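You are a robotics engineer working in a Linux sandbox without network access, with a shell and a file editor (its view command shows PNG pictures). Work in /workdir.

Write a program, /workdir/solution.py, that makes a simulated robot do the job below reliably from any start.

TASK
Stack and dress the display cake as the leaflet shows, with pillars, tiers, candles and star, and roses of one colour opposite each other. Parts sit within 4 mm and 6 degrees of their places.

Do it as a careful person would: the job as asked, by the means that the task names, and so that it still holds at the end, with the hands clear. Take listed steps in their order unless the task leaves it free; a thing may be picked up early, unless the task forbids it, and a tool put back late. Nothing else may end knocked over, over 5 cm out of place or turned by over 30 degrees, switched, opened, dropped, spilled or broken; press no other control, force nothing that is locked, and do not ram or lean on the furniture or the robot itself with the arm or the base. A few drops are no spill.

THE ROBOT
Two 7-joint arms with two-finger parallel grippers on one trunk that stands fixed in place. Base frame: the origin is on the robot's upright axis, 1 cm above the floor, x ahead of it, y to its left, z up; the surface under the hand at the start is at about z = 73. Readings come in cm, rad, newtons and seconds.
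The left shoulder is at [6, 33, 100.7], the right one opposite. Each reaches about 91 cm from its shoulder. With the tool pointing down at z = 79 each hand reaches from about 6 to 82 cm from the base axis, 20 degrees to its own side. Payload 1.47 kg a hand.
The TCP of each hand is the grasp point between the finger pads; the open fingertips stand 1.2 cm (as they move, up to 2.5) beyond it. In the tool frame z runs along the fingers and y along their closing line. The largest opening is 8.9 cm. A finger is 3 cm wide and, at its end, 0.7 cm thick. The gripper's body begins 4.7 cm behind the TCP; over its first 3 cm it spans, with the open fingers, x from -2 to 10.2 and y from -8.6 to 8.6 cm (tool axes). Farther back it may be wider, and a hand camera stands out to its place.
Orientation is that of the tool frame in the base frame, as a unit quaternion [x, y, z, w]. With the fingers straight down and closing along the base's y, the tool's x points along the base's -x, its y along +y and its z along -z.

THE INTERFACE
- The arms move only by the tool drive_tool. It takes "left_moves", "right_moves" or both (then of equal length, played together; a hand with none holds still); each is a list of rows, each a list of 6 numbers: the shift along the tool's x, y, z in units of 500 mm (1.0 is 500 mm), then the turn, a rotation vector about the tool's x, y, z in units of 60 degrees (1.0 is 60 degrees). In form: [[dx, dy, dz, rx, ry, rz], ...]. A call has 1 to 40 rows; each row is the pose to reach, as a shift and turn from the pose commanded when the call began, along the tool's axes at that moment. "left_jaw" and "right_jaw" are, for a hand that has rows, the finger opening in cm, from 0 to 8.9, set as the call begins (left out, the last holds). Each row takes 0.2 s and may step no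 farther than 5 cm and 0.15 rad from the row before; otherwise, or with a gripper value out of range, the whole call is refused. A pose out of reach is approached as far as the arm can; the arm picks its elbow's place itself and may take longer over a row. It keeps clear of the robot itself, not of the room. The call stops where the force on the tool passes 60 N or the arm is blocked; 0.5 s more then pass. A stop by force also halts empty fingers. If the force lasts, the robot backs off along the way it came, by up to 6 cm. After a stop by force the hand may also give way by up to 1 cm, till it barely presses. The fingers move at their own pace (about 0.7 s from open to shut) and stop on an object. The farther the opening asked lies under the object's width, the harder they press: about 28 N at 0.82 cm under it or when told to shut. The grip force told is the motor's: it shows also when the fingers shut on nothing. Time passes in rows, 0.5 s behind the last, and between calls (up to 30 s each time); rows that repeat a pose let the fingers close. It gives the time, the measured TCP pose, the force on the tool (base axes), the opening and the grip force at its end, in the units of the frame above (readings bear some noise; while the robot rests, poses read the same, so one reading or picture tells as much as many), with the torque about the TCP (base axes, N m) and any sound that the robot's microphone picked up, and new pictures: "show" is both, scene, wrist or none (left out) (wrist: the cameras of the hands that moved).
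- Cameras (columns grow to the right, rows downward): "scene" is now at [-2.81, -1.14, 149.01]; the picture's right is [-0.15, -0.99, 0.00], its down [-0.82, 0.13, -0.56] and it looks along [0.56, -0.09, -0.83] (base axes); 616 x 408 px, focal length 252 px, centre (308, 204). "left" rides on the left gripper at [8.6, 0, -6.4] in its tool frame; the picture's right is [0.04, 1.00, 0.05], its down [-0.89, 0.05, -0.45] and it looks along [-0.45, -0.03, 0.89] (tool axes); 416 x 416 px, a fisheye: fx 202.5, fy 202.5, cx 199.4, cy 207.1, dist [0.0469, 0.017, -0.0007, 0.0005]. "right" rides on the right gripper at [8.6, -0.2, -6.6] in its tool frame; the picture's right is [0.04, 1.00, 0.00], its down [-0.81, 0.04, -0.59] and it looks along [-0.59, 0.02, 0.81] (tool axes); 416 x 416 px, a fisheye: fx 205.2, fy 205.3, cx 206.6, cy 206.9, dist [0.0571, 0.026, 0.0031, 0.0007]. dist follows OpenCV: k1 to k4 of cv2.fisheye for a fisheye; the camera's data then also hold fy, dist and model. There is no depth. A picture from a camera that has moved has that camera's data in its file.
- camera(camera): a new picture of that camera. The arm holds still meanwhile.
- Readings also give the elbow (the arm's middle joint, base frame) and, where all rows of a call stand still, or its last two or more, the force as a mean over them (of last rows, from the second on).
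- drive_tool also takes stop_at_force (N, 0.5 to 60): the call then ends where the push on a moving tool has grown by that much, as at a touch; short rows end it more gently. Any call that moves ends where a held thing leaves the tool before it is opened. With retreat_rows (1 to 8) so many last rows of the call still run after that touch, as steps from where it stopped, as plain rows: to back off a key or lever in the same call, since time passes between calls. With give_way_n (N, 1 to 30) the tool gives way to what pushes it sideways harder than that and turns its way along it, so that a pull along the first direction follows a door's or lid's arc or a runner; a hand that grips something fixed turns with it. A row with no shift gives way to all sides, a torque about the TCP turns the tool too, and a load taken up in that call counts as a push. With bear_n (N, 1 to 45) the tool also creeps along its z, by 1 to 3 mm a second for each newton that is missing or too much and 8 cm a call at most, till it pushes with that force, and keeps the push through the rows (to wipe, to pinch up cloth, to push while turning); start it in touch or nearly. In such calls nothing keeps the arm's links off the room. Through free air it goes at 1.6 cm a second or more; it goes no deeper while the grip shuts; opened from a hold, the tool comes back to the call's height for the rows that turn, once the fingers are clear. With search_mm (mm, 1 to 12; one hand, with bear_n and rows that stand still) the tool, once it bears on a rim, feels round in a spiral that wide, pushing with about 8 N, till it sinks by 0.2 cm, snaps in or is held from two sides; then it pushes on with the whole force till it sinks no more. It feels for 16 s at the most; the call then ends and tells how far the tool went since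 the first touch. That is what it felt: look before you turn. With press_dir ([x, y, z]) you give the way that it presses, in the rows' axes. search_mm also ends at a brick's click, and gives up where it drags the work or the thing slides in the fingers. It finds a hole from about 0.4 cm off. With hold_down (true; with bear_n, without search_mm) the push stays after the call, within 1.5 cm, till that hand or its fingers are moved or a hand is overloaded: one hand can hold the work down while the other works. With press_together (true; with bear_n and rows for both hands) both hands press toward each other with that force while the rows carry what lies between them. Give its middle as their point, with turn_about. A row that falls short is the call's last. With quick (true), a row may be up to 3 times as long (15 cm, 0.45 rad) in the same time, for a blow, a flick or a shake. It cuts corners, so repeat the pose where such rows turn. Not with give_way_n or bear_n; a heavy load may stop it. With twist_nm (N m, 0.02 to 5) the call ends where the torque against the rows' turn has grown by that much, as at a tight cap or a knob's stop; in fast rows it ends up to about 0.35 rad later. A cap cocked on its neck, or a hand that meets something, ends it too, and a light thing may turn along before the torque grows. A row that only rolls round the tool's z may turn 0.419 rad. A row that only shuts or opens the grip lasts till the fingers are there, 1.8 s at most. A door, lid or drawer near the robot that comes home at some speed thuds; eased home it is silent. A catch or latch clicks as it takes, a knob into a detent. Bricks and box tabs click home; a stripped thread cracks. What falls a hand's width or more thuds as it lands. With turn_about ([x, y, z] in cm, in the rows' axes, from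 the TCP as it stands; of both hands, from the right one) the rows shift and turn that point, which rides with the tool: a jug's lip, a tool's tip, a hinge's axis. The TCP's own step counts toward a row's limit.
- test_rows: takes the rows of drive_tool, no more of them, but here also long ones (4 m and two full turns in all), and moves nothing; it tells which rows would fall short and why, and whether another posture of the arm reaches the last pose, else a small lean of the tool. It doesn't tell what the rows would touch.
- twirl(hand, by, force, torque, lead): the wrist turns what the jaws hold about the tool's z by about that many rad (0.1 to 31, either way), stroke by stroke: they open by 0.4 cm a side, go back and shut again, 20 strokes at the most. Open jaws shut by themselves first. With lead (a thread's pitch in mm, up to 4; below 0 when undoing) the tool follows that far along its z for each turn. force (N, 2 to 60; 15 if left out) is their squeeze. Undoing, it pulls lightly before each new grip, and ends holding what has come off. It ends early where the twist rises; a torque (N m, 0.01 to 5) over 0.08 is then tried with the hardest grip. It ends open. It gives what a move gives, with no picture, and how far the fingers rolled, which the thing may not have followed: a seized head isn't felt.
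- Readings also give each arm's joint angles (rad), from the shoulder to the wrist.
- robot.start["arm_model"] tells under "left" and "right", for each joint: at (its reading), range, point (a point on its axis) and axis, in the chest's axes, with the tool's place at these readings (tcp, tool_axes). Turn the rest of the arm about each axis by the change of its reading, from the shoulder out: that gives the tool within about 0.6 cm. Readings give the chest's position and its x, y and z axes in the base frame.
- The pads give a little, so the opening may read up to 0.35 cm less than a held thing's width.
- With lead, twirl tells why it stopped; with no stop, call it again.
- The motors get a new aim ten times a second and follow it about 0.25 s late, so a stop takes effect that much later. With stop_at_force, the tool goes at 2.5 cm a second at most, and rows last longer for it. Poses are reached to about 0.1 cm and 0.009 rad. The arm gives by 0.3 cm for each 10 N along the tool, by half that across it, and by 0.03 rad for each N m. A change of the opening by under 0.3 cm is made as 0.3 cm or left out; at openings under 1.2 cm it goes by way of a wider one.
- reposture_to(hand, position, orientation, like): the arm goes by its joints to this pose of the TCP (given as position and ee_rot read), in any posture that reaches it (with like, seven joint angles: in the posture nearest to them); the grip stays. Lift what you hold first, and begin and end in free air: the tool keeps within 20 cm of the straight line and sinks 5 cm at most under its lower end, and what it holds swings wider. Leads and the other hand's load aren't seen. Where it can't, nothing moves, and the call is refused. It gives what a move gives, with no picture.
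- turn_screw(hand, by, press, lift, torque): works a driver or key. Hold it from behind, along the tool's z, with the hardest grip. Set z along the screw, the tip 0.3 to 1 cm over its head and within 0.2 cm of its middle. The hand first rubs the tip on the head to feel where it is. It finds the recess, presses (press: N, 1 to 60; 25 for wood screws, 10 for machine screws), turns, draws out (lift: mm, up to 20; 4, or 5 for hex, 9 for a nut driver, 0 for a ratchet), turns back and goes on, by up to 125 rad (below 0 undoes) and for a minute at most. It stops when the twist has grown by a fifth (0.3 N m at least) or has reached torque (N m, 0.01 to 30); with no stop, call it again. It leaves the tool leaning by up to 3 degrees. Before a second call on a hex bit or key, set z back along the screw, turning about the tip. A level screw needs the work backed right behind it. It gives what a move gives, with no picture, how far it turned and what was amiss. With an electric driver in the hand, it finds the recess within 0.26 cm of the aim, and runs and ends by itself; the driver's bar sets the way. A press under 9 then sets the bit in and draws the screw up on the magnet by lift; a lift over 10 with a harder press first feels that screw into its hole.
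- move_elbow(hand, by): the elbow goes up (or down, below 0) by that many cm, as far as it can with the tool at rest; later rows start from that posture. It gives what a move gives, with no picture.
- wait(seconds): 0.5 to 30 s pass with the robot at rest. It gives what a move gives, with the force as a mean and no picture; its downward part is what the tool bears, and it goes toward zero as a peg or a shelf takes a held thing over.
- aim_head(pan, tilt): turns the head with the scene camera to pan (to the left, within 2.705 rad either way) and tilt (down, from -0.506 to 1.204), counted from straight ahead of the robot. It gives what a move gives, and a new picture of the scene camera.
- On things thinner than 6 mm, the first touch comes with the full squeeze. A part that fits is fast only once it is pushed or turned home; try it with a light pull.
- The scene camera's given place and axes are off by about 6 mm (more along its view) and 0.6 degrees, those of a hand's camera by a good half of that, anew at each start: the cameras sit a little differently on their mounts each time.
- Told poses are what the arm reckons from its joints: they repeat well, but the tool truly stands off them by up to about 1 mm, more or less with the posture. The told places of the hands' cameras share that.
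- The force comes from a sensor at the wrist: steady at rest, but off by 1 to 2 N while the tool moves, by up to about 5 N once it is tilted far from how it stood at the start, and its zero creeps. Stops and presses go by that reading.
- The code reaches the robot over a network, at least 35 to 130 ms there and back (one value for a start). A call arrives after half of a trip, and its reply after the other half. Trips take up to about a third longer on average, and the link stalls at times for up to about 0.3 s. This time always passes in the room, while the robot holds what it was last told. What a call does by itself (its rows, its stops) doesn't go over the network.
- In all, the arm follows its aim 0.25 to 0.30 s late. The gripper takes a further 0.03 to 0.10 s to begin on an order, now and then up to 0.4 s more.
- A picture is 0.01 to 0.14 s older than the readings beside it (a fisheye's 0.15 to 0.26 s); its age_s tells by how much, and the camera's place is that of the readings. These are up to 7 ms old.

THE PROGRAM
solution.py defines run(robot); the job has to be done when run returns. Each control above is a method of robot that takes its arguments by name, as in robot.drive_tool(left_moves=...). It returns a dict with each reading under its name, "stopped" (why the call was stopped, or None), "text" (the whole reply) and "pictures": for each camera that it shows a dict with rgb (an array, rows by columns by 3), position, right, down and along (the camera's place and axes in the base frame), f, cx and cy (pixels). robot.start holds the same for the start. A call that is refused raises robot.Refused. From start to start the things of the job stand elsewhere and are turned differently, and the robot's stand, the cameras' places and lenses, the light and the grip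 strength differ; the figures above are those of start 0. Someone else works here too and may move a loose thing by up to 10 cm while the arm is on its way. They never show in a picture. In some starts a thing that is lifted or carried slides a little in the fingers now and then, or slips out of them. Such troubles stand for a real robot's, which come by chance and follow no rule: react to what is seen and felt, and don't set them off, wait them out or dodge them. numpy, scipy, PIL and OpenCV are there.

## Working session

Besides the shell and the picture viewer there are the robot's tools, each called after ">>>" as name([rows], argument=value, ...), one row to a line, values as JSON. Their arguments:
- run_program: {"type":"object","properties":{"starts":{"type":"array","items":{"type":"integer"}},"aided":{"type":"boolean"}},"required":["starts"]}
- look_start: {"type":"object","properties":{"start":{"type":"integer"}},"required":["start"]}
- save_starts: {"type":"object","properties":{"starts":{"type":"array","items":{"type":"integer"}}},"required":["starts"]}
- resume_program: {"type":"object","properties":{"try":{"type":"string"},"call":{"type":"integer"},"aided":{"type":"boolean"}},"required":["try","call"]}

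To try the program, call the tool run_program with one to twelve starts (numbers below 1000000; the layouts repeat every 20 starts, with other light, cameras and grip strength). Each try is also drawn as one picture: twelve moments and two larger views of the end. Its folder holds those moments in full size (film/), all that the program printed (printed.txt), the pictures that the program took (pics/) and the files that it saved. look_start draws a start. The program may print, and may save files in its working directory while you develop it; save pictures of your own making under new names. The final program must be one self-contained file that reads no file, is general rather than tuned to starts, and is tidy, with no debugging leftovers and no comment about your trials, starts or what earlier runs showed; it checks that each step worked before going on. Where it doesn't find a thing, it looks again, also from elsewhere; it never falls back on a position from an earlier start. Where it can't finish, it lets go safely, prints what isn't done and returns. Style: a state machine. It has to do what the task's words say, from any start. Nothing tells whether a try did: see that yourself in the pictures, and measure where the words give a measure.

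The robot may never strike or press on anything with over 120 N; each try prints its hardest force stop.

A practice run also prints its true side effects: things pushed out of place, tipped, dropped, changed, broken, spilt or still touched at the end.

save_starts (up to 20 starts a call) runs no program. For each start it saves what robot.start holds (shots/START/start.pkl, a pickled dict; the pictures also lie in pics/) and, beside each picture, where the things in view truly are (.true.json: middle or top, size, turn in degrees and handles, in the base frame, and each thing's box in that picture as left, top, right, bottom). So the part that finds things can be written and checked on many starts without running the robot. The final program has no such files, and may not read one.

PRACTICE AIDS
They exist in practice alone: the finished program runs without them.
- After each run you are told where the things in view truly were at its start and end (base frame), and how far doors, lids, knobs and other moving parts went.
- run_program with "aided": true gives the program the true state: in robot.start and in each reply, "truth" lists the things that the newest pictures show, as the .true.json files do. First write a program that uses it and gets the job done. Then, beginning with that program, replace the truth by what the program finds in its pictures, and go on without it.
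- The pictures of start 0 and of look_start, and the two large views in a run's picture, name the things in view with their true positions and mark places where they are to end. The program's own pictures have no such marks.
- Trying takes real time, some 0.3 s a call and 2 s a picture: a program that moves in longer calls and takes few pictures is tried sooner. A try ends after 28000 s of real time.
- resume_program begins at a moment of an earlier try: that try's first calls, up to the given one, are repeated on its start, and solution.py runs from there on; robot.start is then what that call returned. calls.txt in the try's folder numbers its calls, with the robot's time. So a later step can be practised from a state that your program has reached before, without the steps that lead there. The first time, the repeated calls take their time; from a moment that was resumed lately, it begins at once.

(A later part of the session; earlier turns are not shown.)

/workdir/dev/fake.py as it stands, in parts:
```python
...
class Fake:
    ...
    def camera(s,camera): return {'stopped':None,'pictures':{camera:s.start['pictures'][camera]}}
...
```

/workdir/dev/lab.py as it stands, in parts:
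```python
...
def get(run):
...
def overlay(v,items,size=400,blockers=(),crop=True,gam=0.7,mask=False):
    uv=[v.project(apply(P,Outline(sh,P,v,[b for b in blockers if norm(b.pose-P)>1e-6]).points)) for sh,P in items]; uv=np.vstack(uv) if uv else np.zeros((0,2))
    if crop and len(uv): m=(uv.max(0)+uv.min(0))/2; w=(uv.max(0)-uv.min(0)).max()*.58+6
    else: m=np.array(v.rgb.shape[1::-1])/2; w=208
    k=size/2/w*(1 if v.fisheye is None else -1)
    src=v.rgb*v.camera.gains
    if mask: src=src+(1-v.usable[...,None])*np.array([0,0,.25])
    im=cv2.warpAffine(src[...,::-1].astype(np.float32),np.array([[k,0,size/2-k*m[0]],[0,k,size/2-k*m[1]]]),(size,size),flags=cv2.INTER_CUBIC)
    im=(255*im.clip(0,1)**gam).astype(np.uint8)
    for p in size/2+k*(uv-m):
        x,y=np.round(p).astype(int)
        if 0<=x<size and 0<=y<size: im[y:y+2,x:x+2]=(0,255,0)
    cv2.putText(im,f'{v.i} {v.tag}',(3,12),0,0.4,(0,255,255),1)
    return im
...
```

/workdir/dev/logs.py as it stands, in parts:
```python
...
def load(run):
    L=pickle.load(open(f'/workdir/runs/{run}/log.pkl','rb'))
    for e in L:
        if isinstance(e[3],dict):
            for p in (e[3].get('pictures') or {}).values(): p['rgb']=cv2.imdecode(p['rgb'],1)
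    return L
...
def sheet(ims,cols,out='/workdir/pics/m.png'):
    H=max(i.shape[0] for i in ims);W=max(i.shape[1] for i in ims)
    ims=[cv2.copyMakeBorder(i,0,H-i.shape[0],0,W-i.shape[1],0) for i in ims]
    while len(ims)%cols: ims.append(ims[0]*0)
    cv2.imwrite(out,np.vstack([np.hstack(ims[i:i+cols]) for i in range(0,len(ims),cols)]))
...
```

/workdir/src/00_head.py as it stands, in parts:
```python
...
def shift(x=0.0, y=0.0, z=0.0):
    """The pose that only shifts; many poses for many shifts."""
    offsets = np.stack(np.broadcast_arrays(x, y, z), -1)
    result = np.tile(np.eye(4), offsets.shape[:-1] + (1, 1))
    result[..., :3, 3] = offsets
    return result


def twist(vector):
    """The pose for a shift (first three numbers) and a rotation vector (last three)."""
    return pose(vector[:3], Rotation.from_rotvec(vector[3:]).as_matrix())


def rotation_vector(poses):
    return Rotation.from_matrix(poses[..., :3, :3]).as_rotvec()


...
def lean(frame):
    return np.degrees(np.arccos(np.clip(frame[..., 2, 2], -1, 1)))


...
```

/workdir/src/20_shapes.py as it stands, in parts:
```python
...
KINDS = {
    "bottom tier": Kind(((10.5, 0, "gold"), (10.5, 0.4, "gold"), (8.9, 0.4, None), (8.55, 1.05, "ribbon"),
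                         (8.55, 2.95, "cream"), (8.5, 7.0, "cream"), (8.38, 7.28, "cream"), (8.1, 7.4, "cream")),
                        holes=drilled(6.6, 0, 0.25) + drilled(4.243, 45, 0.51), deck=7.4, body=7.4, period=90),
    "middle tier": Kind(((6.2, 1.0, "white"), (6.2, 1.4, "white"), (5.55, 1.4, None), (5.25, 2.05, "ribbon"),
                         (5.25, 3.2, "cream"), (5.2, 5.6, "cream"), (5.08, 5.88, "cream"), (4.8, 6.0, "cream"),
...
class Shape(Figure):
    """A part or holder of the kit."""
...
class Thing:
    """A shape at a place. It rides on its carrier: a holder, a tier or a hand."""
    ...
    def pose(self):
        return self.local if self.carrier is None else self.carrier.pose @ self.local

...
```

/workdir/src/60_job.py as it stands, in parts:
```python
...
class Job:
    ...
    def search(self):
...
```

```bash
cd /workdir/dev && cat > tr.py <<'E'
"tr.py run from to : compact trace"
from lab import *
L=logs.load(sys.argv[1]); a,b=int(sys.argv[2]),int(sys.argv[3]); pat=sys.argv[4] if len(sys.argv)>4 else ''
import re
for i,(n,tag,kw,r) in enumerate(L):
    if not a<=i<=b or not re.search(pat,tag): continue
    if n=='note':
        if kw=='state' and r['part'] is not None and r['state'] in('AIM','CROSS_CHECK','INSERT','VERIFY','GRASP','LOCATE','PRESS'):
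            P=r['things'][r['part']][1]; print(i,r['state'],'->',r['next'],'part',P[:3,3],'lean',lean(P).round(1),'vs seat',(P-r['seat'])[:3,3])
        continue
    if 'refused' in r: print(i,tag,n,'REFUSED',r['refused'][:150]); continue
    if n=='camera': continue
    h=kw.get('hand') or ('left' if 'left_moves' in kw else 'right')
    print(i,tag[:14],n[:5],h[0],round(r['clock']),np.array(r[h+'_position']),'F',np.array(r.get(h+'_mean force') or r[h+'_contact_force']).round(1),'g',r[h+'_finger_gap'],r[h+'_finger_force'],(r['stopped'] or '')[:60])
E
cat >> lab.py <<'E'
def state_at(L,i,after=True):
    rng=range(i,len(L)) if after else range(i,-1,-1)
    return next(L[j][3] for j in rng if L[j][0]=='note' and L[j][2]=='state')
_SH={}
def things_of(st):
    k=st['scale']
    if k not in _SH: _SH[k]={n:Shape(n,k) for n in KINDS}
    T=[Thing(_SH[k][n],P) for n,P,c in st['things']]
    return T,(T[st['part']] if st['part'] is not None else None)
E
cat > ov.py <<'E'
"ov.py run[,run] regex cols size [margin]: overlays of the current part"
from lab import *
import re
ims=[]
for run in sys.argv[1].split(','):
    L,V,cams=get(run)
    for v in V:
        if re.search(sys.argv[2],f'{v.i} {v.tag} {v.camera.name}'):
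            st=state_at(L,v.i); T,p=things_of(st)
            if p is None: st=state_at(L,v.i,False); T,p=things_of(st)
            elif st['things'][st['part']][2]:
                j=max(j for j in range(v.i,[k for k,e in enumerate(L) if e[3] is st][0]) if L[j][0]!='note'); rd={}
                for e in L[:j+1]:
                    if e[0]!='note': rd.update(e[3])
                h=st['arm']; p.local=v.tools[h]@inv(pose(rd[h+'_position'],Rotation.from_quat(rd[h+'_ee_rot']).as_matrix()))@p.local
            ims.append(overlay(v,[(p.shape,p.pose)],int(sys.argv[4]),T,crop=len(sys.argv)<6))
logs.sheet(ims,int(sys.argv[3]))
E
sed -i 's/\.max()\*\.58+6/.max()*.68+8/' lab.py
python tr.py 010_start3 75 175 'loc|grasp|aim|ins|rel'; python ov.py 010_start3 'locate|grasp|aim|cross|verify' 7 260
```

```text
78 locate yellow  drive r 159 [ 37.02 -30.92  92.96] F [ 0.3  0.4 -0. ] g 4.23 0.0 
79 locate yellow  repos r 162 [ 65.55 -21.36  83.69] F [0.3 0.4 0. ] g 4.23 0.1 
80 locate yellow  drive r 163 [ 65.51 -21.39  83.7 ] F [ 0.2  0.4 -0.1] g 4.23 0.1 
82 LOCATE -> GRASP part [ 65.54 -21.31  73.12] lean 0.0 vs seat [  7.31 -13.41  -5.37]
83 grasp yellow r drive r 164 [ 65.51 -21.28  83.68] F [0.2 0.4 0. ] g 4.23 0.0 
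84 grasp yellow r drive r 167 [ 65.56 -21.31  76.64] F [0.3 0.4 0.1] g 4.23 0.0 
85 grasp yellow r drive r 168 [ 65.56 -21.31  76.66] F [0.3 0.4 0.1] g 4.23 0.1 
87 grasp yellow r drive r 170 [ 65.46 -21.39  76.67] F [0.5 0.6 0. ] g 4.23 0.1 
88 grasp yellow r drive r 171 [ 65.57 -21.32  76.79] F [ 0.3  0.3 -0.1] g 4.23 0.2 
89 grasp yellow r drive r 172 [ 65.52 -21.3   76.77] F [ 0.2  0.5 -0.1] g 2.6 16.7 
90 grasp yellow r drive r 174 [ 65.52 -21.3   76.77] F [ 0.2  0.5 -0.1] g 2.6 16.8 
92 grasp yellow r drive r 176 [ 65.52 -21.3   79.97] F [ 0.2  0.5 -0.3] g 2.6 16.6 
93 GRASP -> CARRY part [ 65.5  -21.36  76.32] lean 0.2 vs seat [  7.27 -13.46  -2.17]
97 aim yellow ros drive r 185 [58.29 -7.89 85.45] F [ 0.3  0.4 -0. ] g 2.55 16.0 
99 AIM -> CROSS_CHECK part [58.23 -7.91 81.8 ] lean 0.1 vs seat [ 0.07 -0.1   3.31]
108 insert yellow  drive r 196 [58.19 -7.78 85.85] F [ 0.2  0.4 -0.2] g 2.55 16.5 
109 insert yellow  drive r 197 [58.34 -7.78 84.53] F [ 0.3  0.4 -0.3] g 2.55 16.3 
110 insert yellow  drive r 198 [58.21 -7.76 84.53] F [ 0.2  0.5 -0.2] g 2.55 15.9 
111 insert yellow  drive r 200 [58.18 -7.87 84.53] F [ 0.2  0.5 -0.2] g 2.55 16.1 
112 insert yellow  drive r 203 [58.21 -7.74 83.69] F [ 0.1  0.6 -0.2] g 2.55 16.4 
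113 insert yellow  drive r 204 [58.31 -7.77 83.68] F [ 0.3  0.5 -0.3] g 2.55 16.3 
114 insert yellow  drive r 206 [58.23 -7.75 83.44] F [ 0.2  0.4 -0.1] g 2.55 16.2 
115 INSERT -> RELEASE part [58.16 -7.78 79.41] lean 0.0 vs seat [-0.    0.03  0.93]
116 release yellow drive r 208 [58.22 -7.75 83.44] F [ 0.2  0.4 -0.1] g 3.61 0.1 
117 release yellow drive r 210 [60.68 -7.84 89.93] F [ 0.1  0.5 -0.2] g 3.64 0.0 
123 locate red ros drive r 214 [60.69 -7.85 89.93] F [ 0.1  0.4 -0.1] g 4.2 0.1 
124 locate red ros repos r 217 [ 34.91 -31.09  83.65] F [-0.1  0.6  0. ] g 4.2 0.1 
125 locate red ros drive r 218 [ 34.97 -31.05  83.66] F [ 0.1  0.5 -0. ] g 4.23 0.1 
127 LOCATE -> GRASP part [ 34.99 -31.11  73.12] lean 0.0 vs seat [-17.63 -30.32  -5.37]
128 grasp red rose drive r 219 [ 34.94 -31.16  83.78] F [ 0.1  0.4 -0.1] g 4.23 0.1 
129 grasp red rose drive r 223 [ 35.01 -31.07  76.6 ] F [ 0.2  0.5 -0.1] g 4.2 0.0 
130 grasp red rose drive r 224 [ 35.01 -31.07  76.62] F [ 0.3  0.4 -0. ] g 4.2 0.0 
132 grasp red rose drive r 225 [ 34.92 -30.99  76.71] F [0.2 0.5 0. ] g 4.23 0.0 
133 grasp red rose drive r 226 [ 34.84 -30.97  76.72] F [ 0.2  0.5 -0.1] g 4.23 0.1 
134 grasp red rose drive r 227 [ 34.9  -30.89  76.71] F [-0.  -0.   1.4] g 2.63 18.4 
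135 grasp red rose drive r 228 [ 34.9  -30.89  76.71] F [-0.1 -0.4  2.6] g 2.63 18.8 
137 grasp red rose drive r 231 [ 34.88 -30.88  79.95] F [ 0.4  0.4 -0.1] g 2.63 18.2 
138 GRASP -> CARRY part [ 34.87 -30.93  76.36] lean 0.0 vs seat [-17.75 -30.14  -2.13]
142 aim red rose drive r 235 [52.63 -0.72 85.42] F [ 0.2  0.4 -0.1] g 2.55 17.0 
144 AIM -> CROSS_CHECK part [52.62 -0.77 81.83] lean 0.0 vs seat [-0.01  0.02  3.34]
153 insert red ros drive r 246 [52.61 -0.78 85.32] F [0.1 0.4 0. ] g 2.55 16.5 
154 insert red ros drive r 247 [52.63 -0.79 84.09] F [0.2 0.4 0. ] g 2.55 16.8 
155 insert red ros drive r 248 [52.61 -0.78 84.12] F [ 0.2  0.3 -0.1] g 2.55 16.8 
156 insert red ros drive r 250 [52.61 -0.77 83.99] F [0.1 0.5 0. ] g 2.55 16.9 
157 insert red ros drive r 252 [52.66 -0.75 83.71] F [0.  0.2 0.6] g 2.55 17.0 stopped in row 9 (right hand): the force on the tool changed
158 insert red ros drive r 253 [52.58 -0.74 85.35] F [ 0.1  0.3 -0.2] g 2.55 16.4 
159 INSERT -> CROSS_CHECK part [52.6  -0.77 81.79] lean 0.3 vs seat [-0.03  0.02  3.3 ]
172 insert red ros drive r 270 [52.6  -0.75 85.44] F [0.2 0.4 0. ] g 2.55 16.4 
173 insert red ros drive r 271 [52.62 -0.72 84.19] F [ 0.2  0.3 -0.1] g 2.55 16.4 
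174 insert red ros drive r 272 [52.62 -0.72 84.19] F [0.1 0.3 0.1] g 2.55 17.3 
175 insert red ros drive r 273 [52.53 -0.79 84.21] F [ 0.1  0.4 -0.3] g 2.55 17.1 
```

View /workdir/pics/m.png

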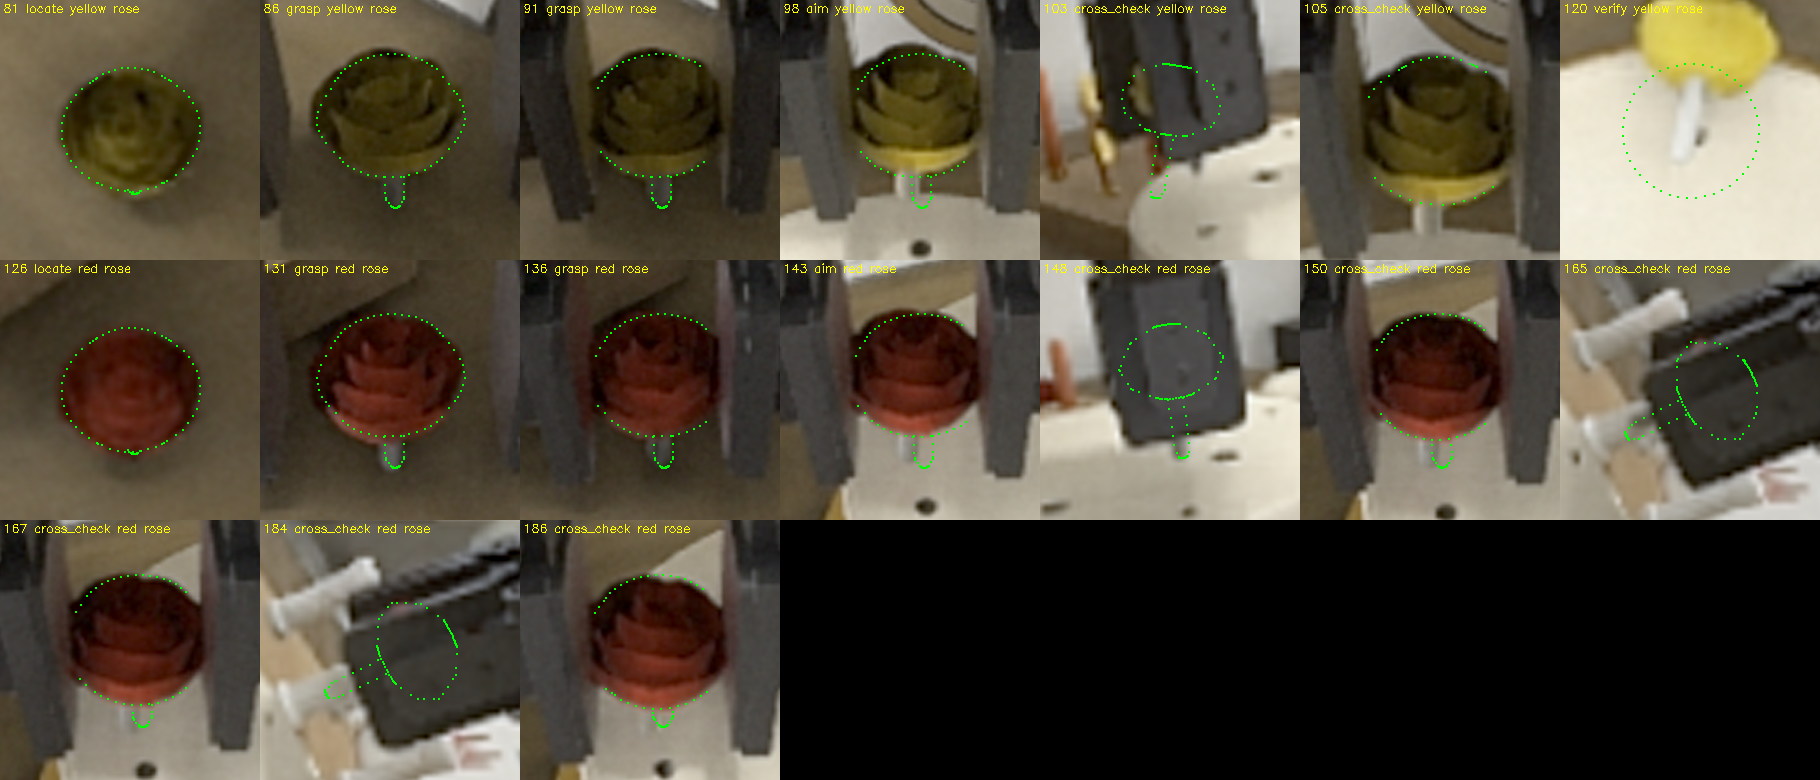

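```bash
cd /workdir/dev && cat > t19.py <<'E'
from lab import *
L=logs.load(sys.argv[1]); cmd={}
for i,(n,tag,kw,r) in enumerate(L):
    if n=='note' or 'refused' in r: continue
    if n=='reposture_to': h=kw['hand']; cmd[h]=pose(kw['position'],Rotation.from_quat(kw['orientation']).as_matrix()); d=np.zeros(3)
    elif n=='drive_tool':
        h='left' if 'left_moves' in kw else 'right'; row=np.array(kw[h+'_moves'][-1]); new=cmd[h]@twist(np.r_[row[:3]*50,row[3:]*np.pi/3]); d=(new-cmd[h])[:3,3]; cmd[h]=new
    else: continue
    M=pose(r[h+'_position'],Rotation.from_quat(r[h+'_ee_rot']).as_matrix())
    if int(sys.argv[2])<=i<=int(sys.argv[3]): print(i,tag[:6],n[:5],h[0],'moved',d,'meas-cmd',(M-cmd[h])[:3,3],np.degrees(rotation_vector(M@inv(cmd[h]))))
E
python t19.py 010_start3 79 135; python ov.py 010_start11 'aim|cross.*|verify' 8 230
```

```text
79 locate repos r moved [0. 0. 0.] meas-cmd [ 0.06 -0.01  0.  ] [0.21 0.09 0.03]
80 locate drive r moved [0. 0. 0.] meas-cmd [ 0.02 -0.04  0.01] [0.21 0.09 0.03]
83 grasp  drive r moved [ 0.03  0.08 -0.01] meas-cmd [-0.01 -0.01  0.01] [-0.09  0.21  0.06]
84 grasp  drive r moved [ 0.06 -0.02 -6.99] meas-cmd [-0.02 -0.02 -0.04] [ 0.04 -0.11  0.08]
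85 grasp  drive r moved [0. 0. 0.] meas-cmd [-0.02 -0.02 -0.02] [ 0.04 -0.11  0.08]
87 grasp  drive r moved [-0.07 -0.05  0.03] meas-cmd [-0.05 -0.05 -0.03] [0.21 0.09 0.11]
88 grasp  drive r moved [0.03 0.03 0.02] meas-cmd [ 0.03 -0.01  0.07] [0.02 0.26 0.14]
89 grasp  drive r moved [0. 0. 0.] meas-cmd [-0.02  0.01  0.05] [-0.06 -0.15  0.14]
90 grasp  drive r moved [0. 0. 0.] meas-cmd [-0.02  0.01  0.05] [-0.06 -0.15  0.14]
92 grasp  drive r moved [ 0.01 -0.    3.23] meas-cmd [-0.03  0.02  0.02] [-0.12 -0.3   0.14]
94 carry  repos r moved [0. 0. 0.] meas-cmd [ 0.03 -0.03 -0.02] [ 0.06  0.15 -0.  ]
95 carry  repos r moved [0. 0. 0.] meas-cmd [-0.01  0.01 -0.  ] [ 0.01 -0.15 -0.1 ]
97 aim ye drive r moved [0. 0. 0.] meas-cmd [-0.01 -0.01 -0.01] [ 0.01 -0.15 -0.22]
100 cross_ drive l moved [0. 0. 0.] meas-cmd [-0.02  0.02 -0.03] [-0.08  0.14 -0.02]
101 cross_ repos l moved [0. 0. 0.] meas-cmd [ 0.04 -0.03 -0.04] [0.14 0.11 0.04]
102 cross_ drive l moved [0. 0. 0.] meas-cmd [ 0.02 -0.01  0.02] [ 0.12 -0.    0.19]
104 cross_ drive r moved [0. 0. 0.] meas-cmd [-0.01  0.    0.01] [ 0.01 -0.15 -0.22]
106 cross_ repos l moved [0. 0. 0.] meas-cmd [-0.02  0.06 -0.01] [ 0.11 -0.03 -0.13]
108 insert drive r moved [-0.05  0.09  0.37] meas-cmd [-0.06  0.02  0.02] [-0.1   0.07  0.16]
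109 insert drive r moved [ 0.04 -0.   -1.31] meas-cmd [0.05 0.02 0.01] [-0.19  0.17  0.07]
110 insert drive r moved [-0.11 -0.    0.01] meas-cmd [ 0.02  0.04 -0.  ] [-0.29  0.16 -0.02]
111 insert drive r moved [ 0.02 -0.02  0.01] meas-cmd [-0.03 -0.05 -0.01] [ 0.18  0.15 -0.22]
112 insert drive r moved [ 0.05  0.08 -0.84] meas-cmd [-0.05 -0.   -0.01] [0.06 0.14 0.16]
113 insert drive r moved [ 0.02 -0.04 -0.02] meas-cmd [ 0.03  0.01 -0.  ] [ 0.06  0.13 -0.06]
114 insert drive r moved [-0.08 -0.01 -0.26] meas-cmd [0.02 0.04 0.01] [ 0.06  0.12 -0.29]
116 releas drive r moved [0. 0. 0.] meas-cmd [0.01 0.04 0.01] [ 0.06  0.12 -0.29]
117 releas drive r moved [ 2.52 -0.02  6.53] meas-cmd [-0.04 -0.02 -0.03] [ 0.06  0.12 -0.29]
119 verify drive r moved [0. 0. 0.] meas-cmd [-0.03 -0.03 -0.03] [ 0.06  0.12 -0.29]
123 locate drive r moved [0. 0. 0.] meas-cmd [-0.03 -0.03 -0.03] [ 0.06  0.12 -0.29]
124 locate repos r moved [0. 0. 0.] meas-cmd [-0.03 -0.02 -0.04] [ 0.16 -0.28  0.09]
125 locate drive r moved [0. 0. 0.] meas-cmd [ 0.03  0.02 -0.03] [ 0.08 -0.14  0.09]
128 grasp  drive r moved [ 0.02 -0.06  0.03] meas-cmd [-0.02 -0.04  0.07] [ 0.16 -0.28  0.19]
129 grasp  drive r moved [ 0.02  0.03 -7.09] meas-cmd [ 0.03  0.02 -0.02] [-0.08  0.14  0.28]
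130 grasp  drive r moved [0. 0. 0.] meas-cmd [0.03 0.02 0.  ] [-0.11  0.03  0.28]
132 grasp  drive r moved [-0.12  0.13  0.07] meas-cmd [ 0.07 -0.03  0.03] [ 0.05 -0.25 -0.1 ]
133 grasp  drive r moved [-0.03  0.05 -0.02] meas-cmd [ 0.02 -0.07  0.06] [ 0.33 -0.09 -0.01]
134 grasp  drive r moved [0. 0. 0.] meas-cmd [0.08 0.01 0.05] [-0.22  0.06 -0.12]
135 grasp  drive r moved [0. 0. 0.] meas-cmd [0.08 0.01 0.05] [-0.22  0.06 -0.12]
```

View /workdir/pics/m.png

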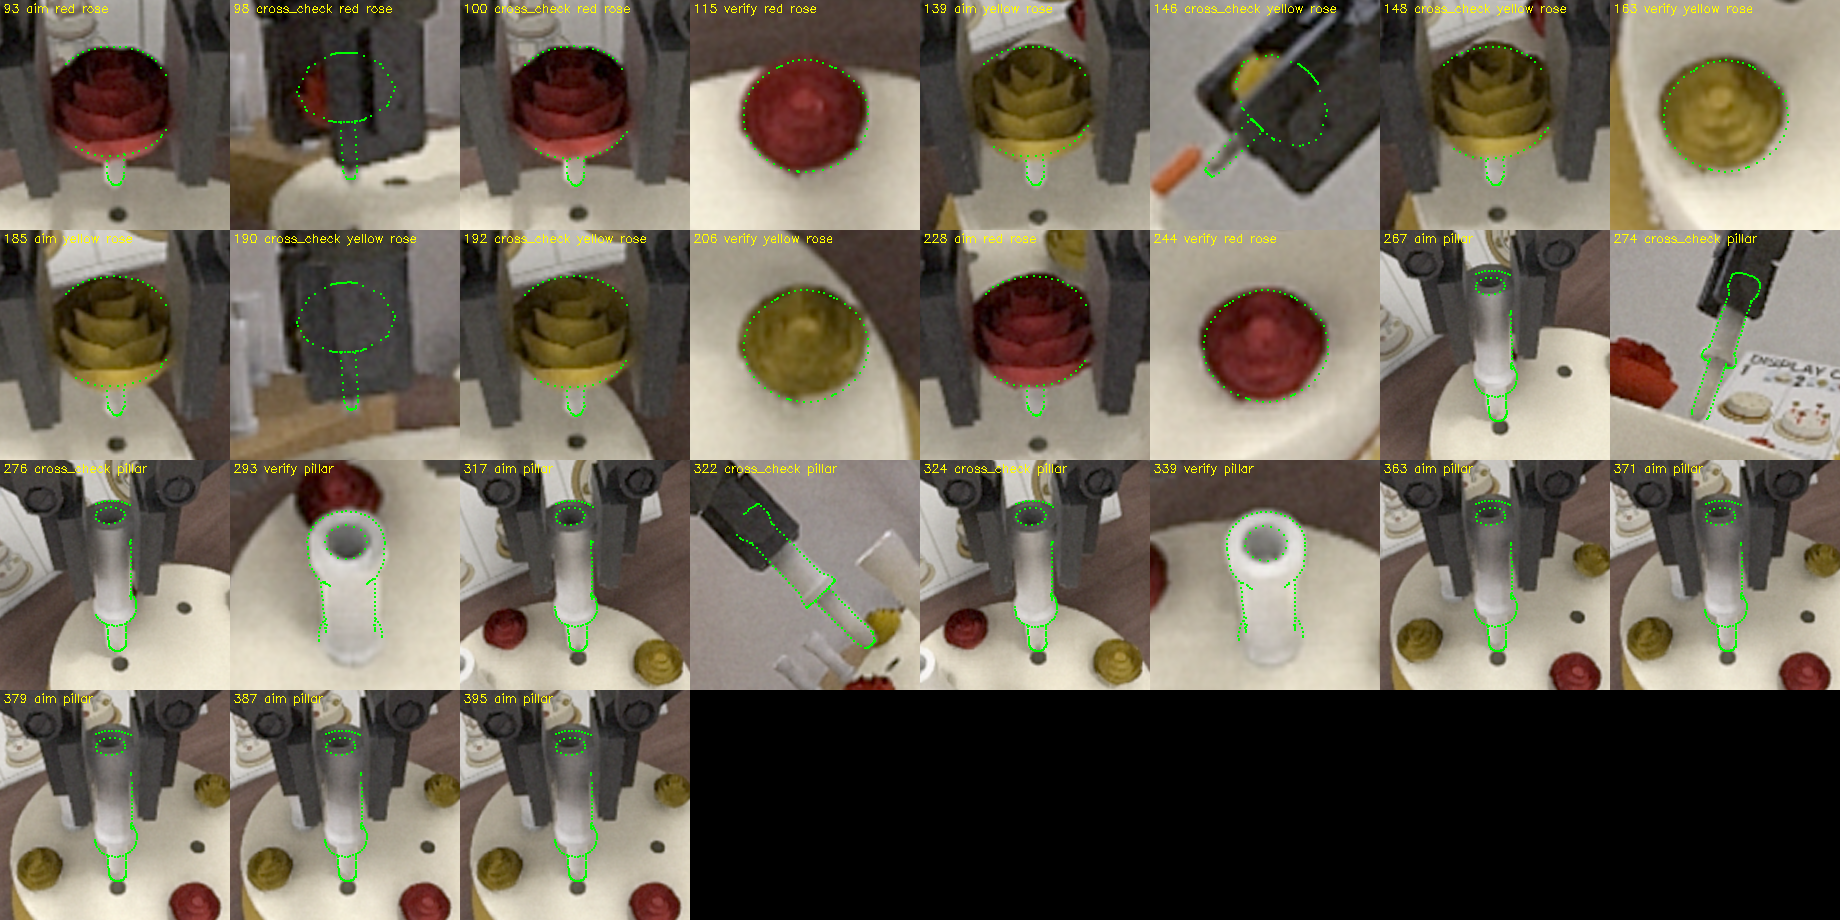

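```bash
cd /workdir/dev && python ov.py 010_start16 '(locate|grasp) yellow' 6 300 full; python - <<'E'
from lab import *
L,V,cams=get('010_start16')
for i,e in enumerate(L):
    if e[0]=='note' and e[2]=='state' and e[3]['state'] in('SEARCH','SURVEY'): print(i,[P[:3,3] for n,P,c in e[3]['things'] if n=='yellow rose'])
for v in V:
    if 'locate yel' in v.tag or 'grasp yel' in v.tag: print(v.i,v.tool[:3,3],[(t['centre'],t['tilt']) for t in v.truth if 'yellow' in t['name']])
E
```

```text
75 [array([ 33.78, -10.42,  74.55]), array([ 61.76, -30.53,  74.55])]
179 [array([ 33.78, -10.42,  74.55]), array([ 70.57, -28.18,  74.55])]
230 [array([ 33.78, -10.42,  74.55]), array([ 70.49, -28.17,  74.55])]
281 [array([ 33.78, -10.42,  74.55]), array([ 70.64, -28.2 ,  74.55])]
332 [array([ 33.78, -10.42,  74.55]), array([ 70.55, -28.19,  74.55])]
383 [array([ 33.78, -10.42,  74.55]), array([ 70.56, -28.18,  74.55])]
128 [ 61.73 -30.51  85.16] [([61.8, -30.6, 76.4], 0), ([33.8, -10.4, 76.4], 0)]
133 [ 61.84 -30.59  78.13] [([72.4, -29.7, 76.4], 180), ([33.8, -10.4, 76.4], 0)]
184 [ 70.54 -28.15  85.13] [([72.4, -29.7, 76.4], 180), ([33.8, -10.4, 76.4], 0)]
235 [ 70.48 -28.15  85.1 ] [([72.4, -29.7, 76.4], 180), ([33.8, -10.4, 76.4], 0)]
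286 [ 70.64 -28.18  85.14] [([72.4, -29.7, 76.4], 180), ([33.8, -10.4, 76.4], 0)]
337 [ 70.52 -28.13  85.15] [([72.4, -29.7, 76.4], 180), ([33.8, -10.4, 76.4], 0)]
388 [ 70.56 -28.18  85.12] [([72.4, -29.7, 76.4], 180), ([33.8, -10.4, 76.4], 0)]
```

View /workdir/pics/m.png

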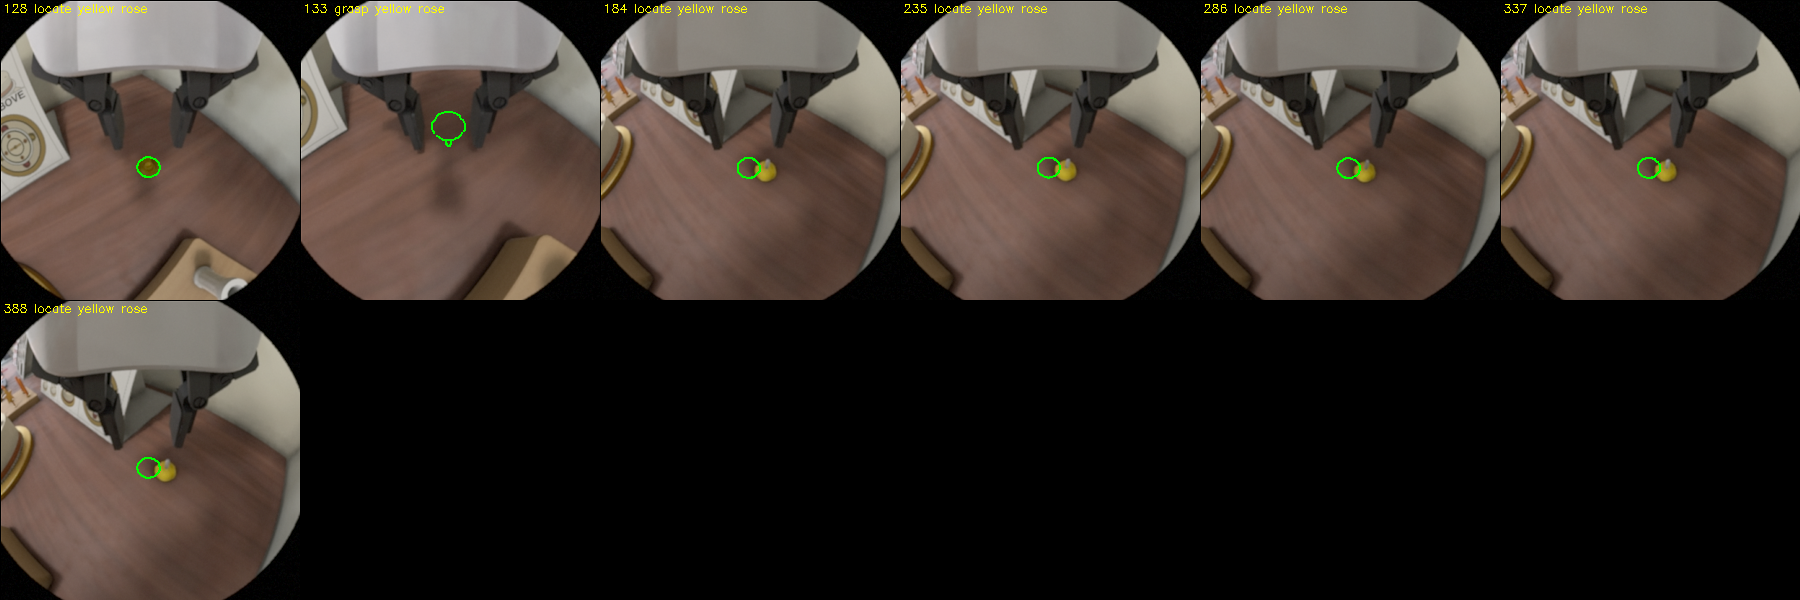

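```bash
cd /workdir/dev && python tr.py 010_start16 122 137; python - <<'E'
from lab import *
for run in ('010_start3','010_start11','010_start16'):
  L,V,cams=get(run)
  for v in V:
    if v.tag.startswith(('aim','verify')):
        st=state_at(L,v.i); T,p=things_of(st); c=(p.pose@shift(z=p.shape.height/2))[:3,3]
        t=min(v.truth,key=lambda t:norm(t['centre']-c)); print(run,v.i,v.tag,t['centre']-c,t['tilt'],t['size'],np.array(t['foot_top_z'])-p.pose[2,3])
E
```

```text
122 VERIFY -> CHOOSE part [55.52 -5.36 80.04] lean 0.0 vs seat [-0.  0.  0.]
124 locate yellow  repos l 209 [ 30.02  36.03 107.69] F [ 0.4 -0.9 -0.3] g 3.64 0.0 
125 locate yellow  drive r 211 [ 30.03 -30.01 107.7 ] F [-0.1 -0.  -0.3] g 4.28 0.1 
126 locate yellow  repos r 217 [ 61.74 -30.49  85.15] F [-0.2 -0.3 -0.1] g 4.28 0.2 
127 locate yellow  drive r 218 [ 61.73 -30.51  85.16] F [-0.1 -0.2 -0.1] g 4.28 0.0 
129 LOCATE -> GRASP part [ 61.82 -30.62  74.55] lean 0.0 vs seat [ 10.7  -33.28  -5.49]
130 grasp yellow r drive r 219 [ 61.82 -30.65  85.18] F [-0.1 -0.1 -0.2] g 4.28 0.1 
131 grasp yellow r drive r 223 [ 61.84 -30.59  78.12] F [ 0.1  0.  -0.1] g 4.28 0.2 
132 grasp yellow r drive r 224 [ 61.84 -30.59  78.13] F [ 0.   0.1 -0.1] g 4.28 0.0 
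135 recover yellow drive r 225 [ 61.84 -30.58  78.13] F [ 0.   0.1 -0.1] g 4.28 0.1 
136 recover yellow drive r 227 [ 61.85 -30.65  85.11] F [-0.2  0.1 -0.3] g 4.28 0.0 
010_start3 98 aim yellow rose [ 0.07 -0.09  0.23] 6 [2.7, 2.7, 3.5] [0.  3.9]
010_start3 120 verify yellow rose [ 0.94 -0.39  1.44] 102 [2.7, 2.7, 3.5] [1.11 5.41]
010_start3 143 aim red rose [ 0.18 -0.03  0.1 ] 5 [2.7, 2.7, 3.5] [-0.03  3.77]
010_start11 93 aim red rose [-0.12  0.02  0.11] 0 [3.0, 3.0, 4.0] [0.01 4.11]
010_start11 115 verify red rose [-0.05  0.05  0.06] 0 [3.0, 3.0, 4.0] [0.06 4.06]
010_start11 139 aim yellow rose [-0.17 -0.01  0.08] 1 [3.0, 3.0, 4.0] [0.08 4.08]
010_start11 163 verify yellow rose [0.08 0.1  0.06] 0 [3.0, 3.0, 4.0] [0.06 4.06]
010_start11 185 aim yellow rose [-0.11  0.07  0.06] 1 [3.0, 3.0, 4.0] [-0.04  4.06]
010_start11 206 verify yellow rose [0.1  0.04 0.06] 0 [3.0, 3.0, 4.0] [0.06 4.06]
010_start11 228 aim red rose [-0.12 -0.01  0.04] 1 [3.0, 3.0, 4.0] [0.04 4.04]
010_start11 244 verify red rose [-0.02  0.11  0.06] 0 [3.0, 3.0, 4.0] [0.06 4.06]
010_start11 267 aim pillar [ 0.34 -0.24  0.1 ] 1 [2.1, 2.1, 9.4] [0.01 9.51]
010_start11 293 verify pillar [-0.01 -0.03 -0.  ] 0 [2.1, 2.1, 9.4] [0.1 9.4]
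010_start11 317 aim pillar [0.03 0.04 0.09] 0 [2.1, 2.1, 9.4] [0.1 9.5]
010_start11 339 verify pillar [ 0.02  0.05 -0.  ] 0 [2.1, 2.1, 9.4] [0.1 9.4]
010_start11 363 aim pillar [ 0.36 -0.17  0.08] 1 [2.1, 2.1, 9.4] [0.09 9.49]
010_start11 371 aim pillar [ 0.37 -0.17  0.1 ] 1 [2.1, 2.1, 9.4] [0.11 9.51]
010_start11 379 aim pillar [ 0.37 -0.17  0.09] 1 [2.1, 2.1, 9.4] [0.1 9.5]
010_start11 387 aim pillar [ 0.36 -0.17  0.09] 1 [2.1, 2.1, 9.4] [0.1 9.5]
010_start11 395 aim pillar [ 0.37 -0.17  0.09] 1 [2.1, 2.1, 9.4] [0.1 9.5]
010_start16 99 aim red rose [ 0.05 -0.01 -0.04] 0 [2.7, 2.7, 3.6] [-0.03  3.57]
010_start16 121 verify red rose [-0.02 -0.04 -0.05] 0 [2.7, 2.7, 3.6] [-0.04  3.66]
```

```bash
cd /workdir/dev && python tr.py 010_start11 246 268; python tr.py 010_start11 340 364 | grep -- '->'; python ov.py 010_start11 '^(2..|3[0-6].) (locate|grasp|aim) pillar' 4 360
```

```text
247 locate pillar drive r 357 [42.69 -3.82 91.36] F [ 0.5  0.  -0.2] g 3.48 0.0 
248 locate pillar repos r 360 [ 43.65 -33.64  90.87] F [ 0.4  0.  -0.4] g 3.48 0.0 
249 locate pillar drive r 362 [ 43.65 -33.64  90.87] F [ 0.2  0.2 -0.6] g 3.48 0.1 
251 LOCATE -> GRASP part [ 43.63 -33.67  74.55] lean 0.0 vs seat [ -9.51 -32.88  -3.25]
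252 grasp pillar drive r 363 [ 43.51 -33.73  90.96] F [-0.1  0.  -0.6] g 3.48 0.1 
253 grasp pillar drive r 366 [ 43.69 -33.63  83.86] F [ 0.1  0.1 -0.1] g 3.48 0.1 
254 grasp pillar drive r 368 [ 43.71 -33.63  83.9 ] F [ 0.1  0.2 -0.2] g 3.48 0.0 
256 grasp pillar drive r 369 [ 43.28 -33.37  83.88] F [0.3 0.3 0. ] g 3.48 0.0 
257 grasp pillar drive r 370 [ 43.28 -33.38  83.88] F [ 0.1  0.2 -0.1] g 1.81 20.7 
258 grasp pillar drive r 372 [ 43.28 -33.38  83.88] F [ 0.1  0.3 -0.1] g 1.81 20.7 
260 grasp pillar drive r 375 [ 43.3  -33.36  89.23] F [ 0.2  0.2 -0.6] g 1.81 20.5 
261 GRASP -> CARRY part [ 43.32 -33.35  79.9 ] lean 0.1 vs seat [ -9.82 -32.57   2.1 ]
262 carry pillar repos r 376 [ 43.32 -33.38  97.23] F [ 0.  -0.1 -0.5] g 1.81 20.1 
263 carry pillar repos r 378 [53.13 -0.91 97.19] F [ 0.6  0.3 -0.6] g 1.81 20.4 
264 carry pillar repos r 380 [53.15 -0.79 92.53] F [ 0.3 -0.3 -0.4] g 1.81 20.6 
266 aim pillar drive r 381 [53.15 -0.79 92.52] F [ 0.4 -0.2 -0.5] g 1.81 19.9 
268 AIM -> CROSS_CHECK part [53.17 -0.74 83.19] lean 0.2 vs seat [0.06 0.13 5.39]
340 VERIFY -> CHOOSE part [52.98 -7.35 77.8 ] lean 0.0 vs seat [0. 0. 0.]
346 LOCATE -> GRASP part [ 48.   -25.6   74.55] lean 0.0 vs seat [  1.37 -24.86  -3.25]
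357 GRASP -> CARRY part [ 47.61 -25.33  79.89] lean 0.1 vs seat [  0.99 -24.6    2.09]
364 AIM -> CROSS_CHECK part [46.63 -0.75 83.21] lean 0.2 vs seat [ 0.03 -0.02  5.41]
```

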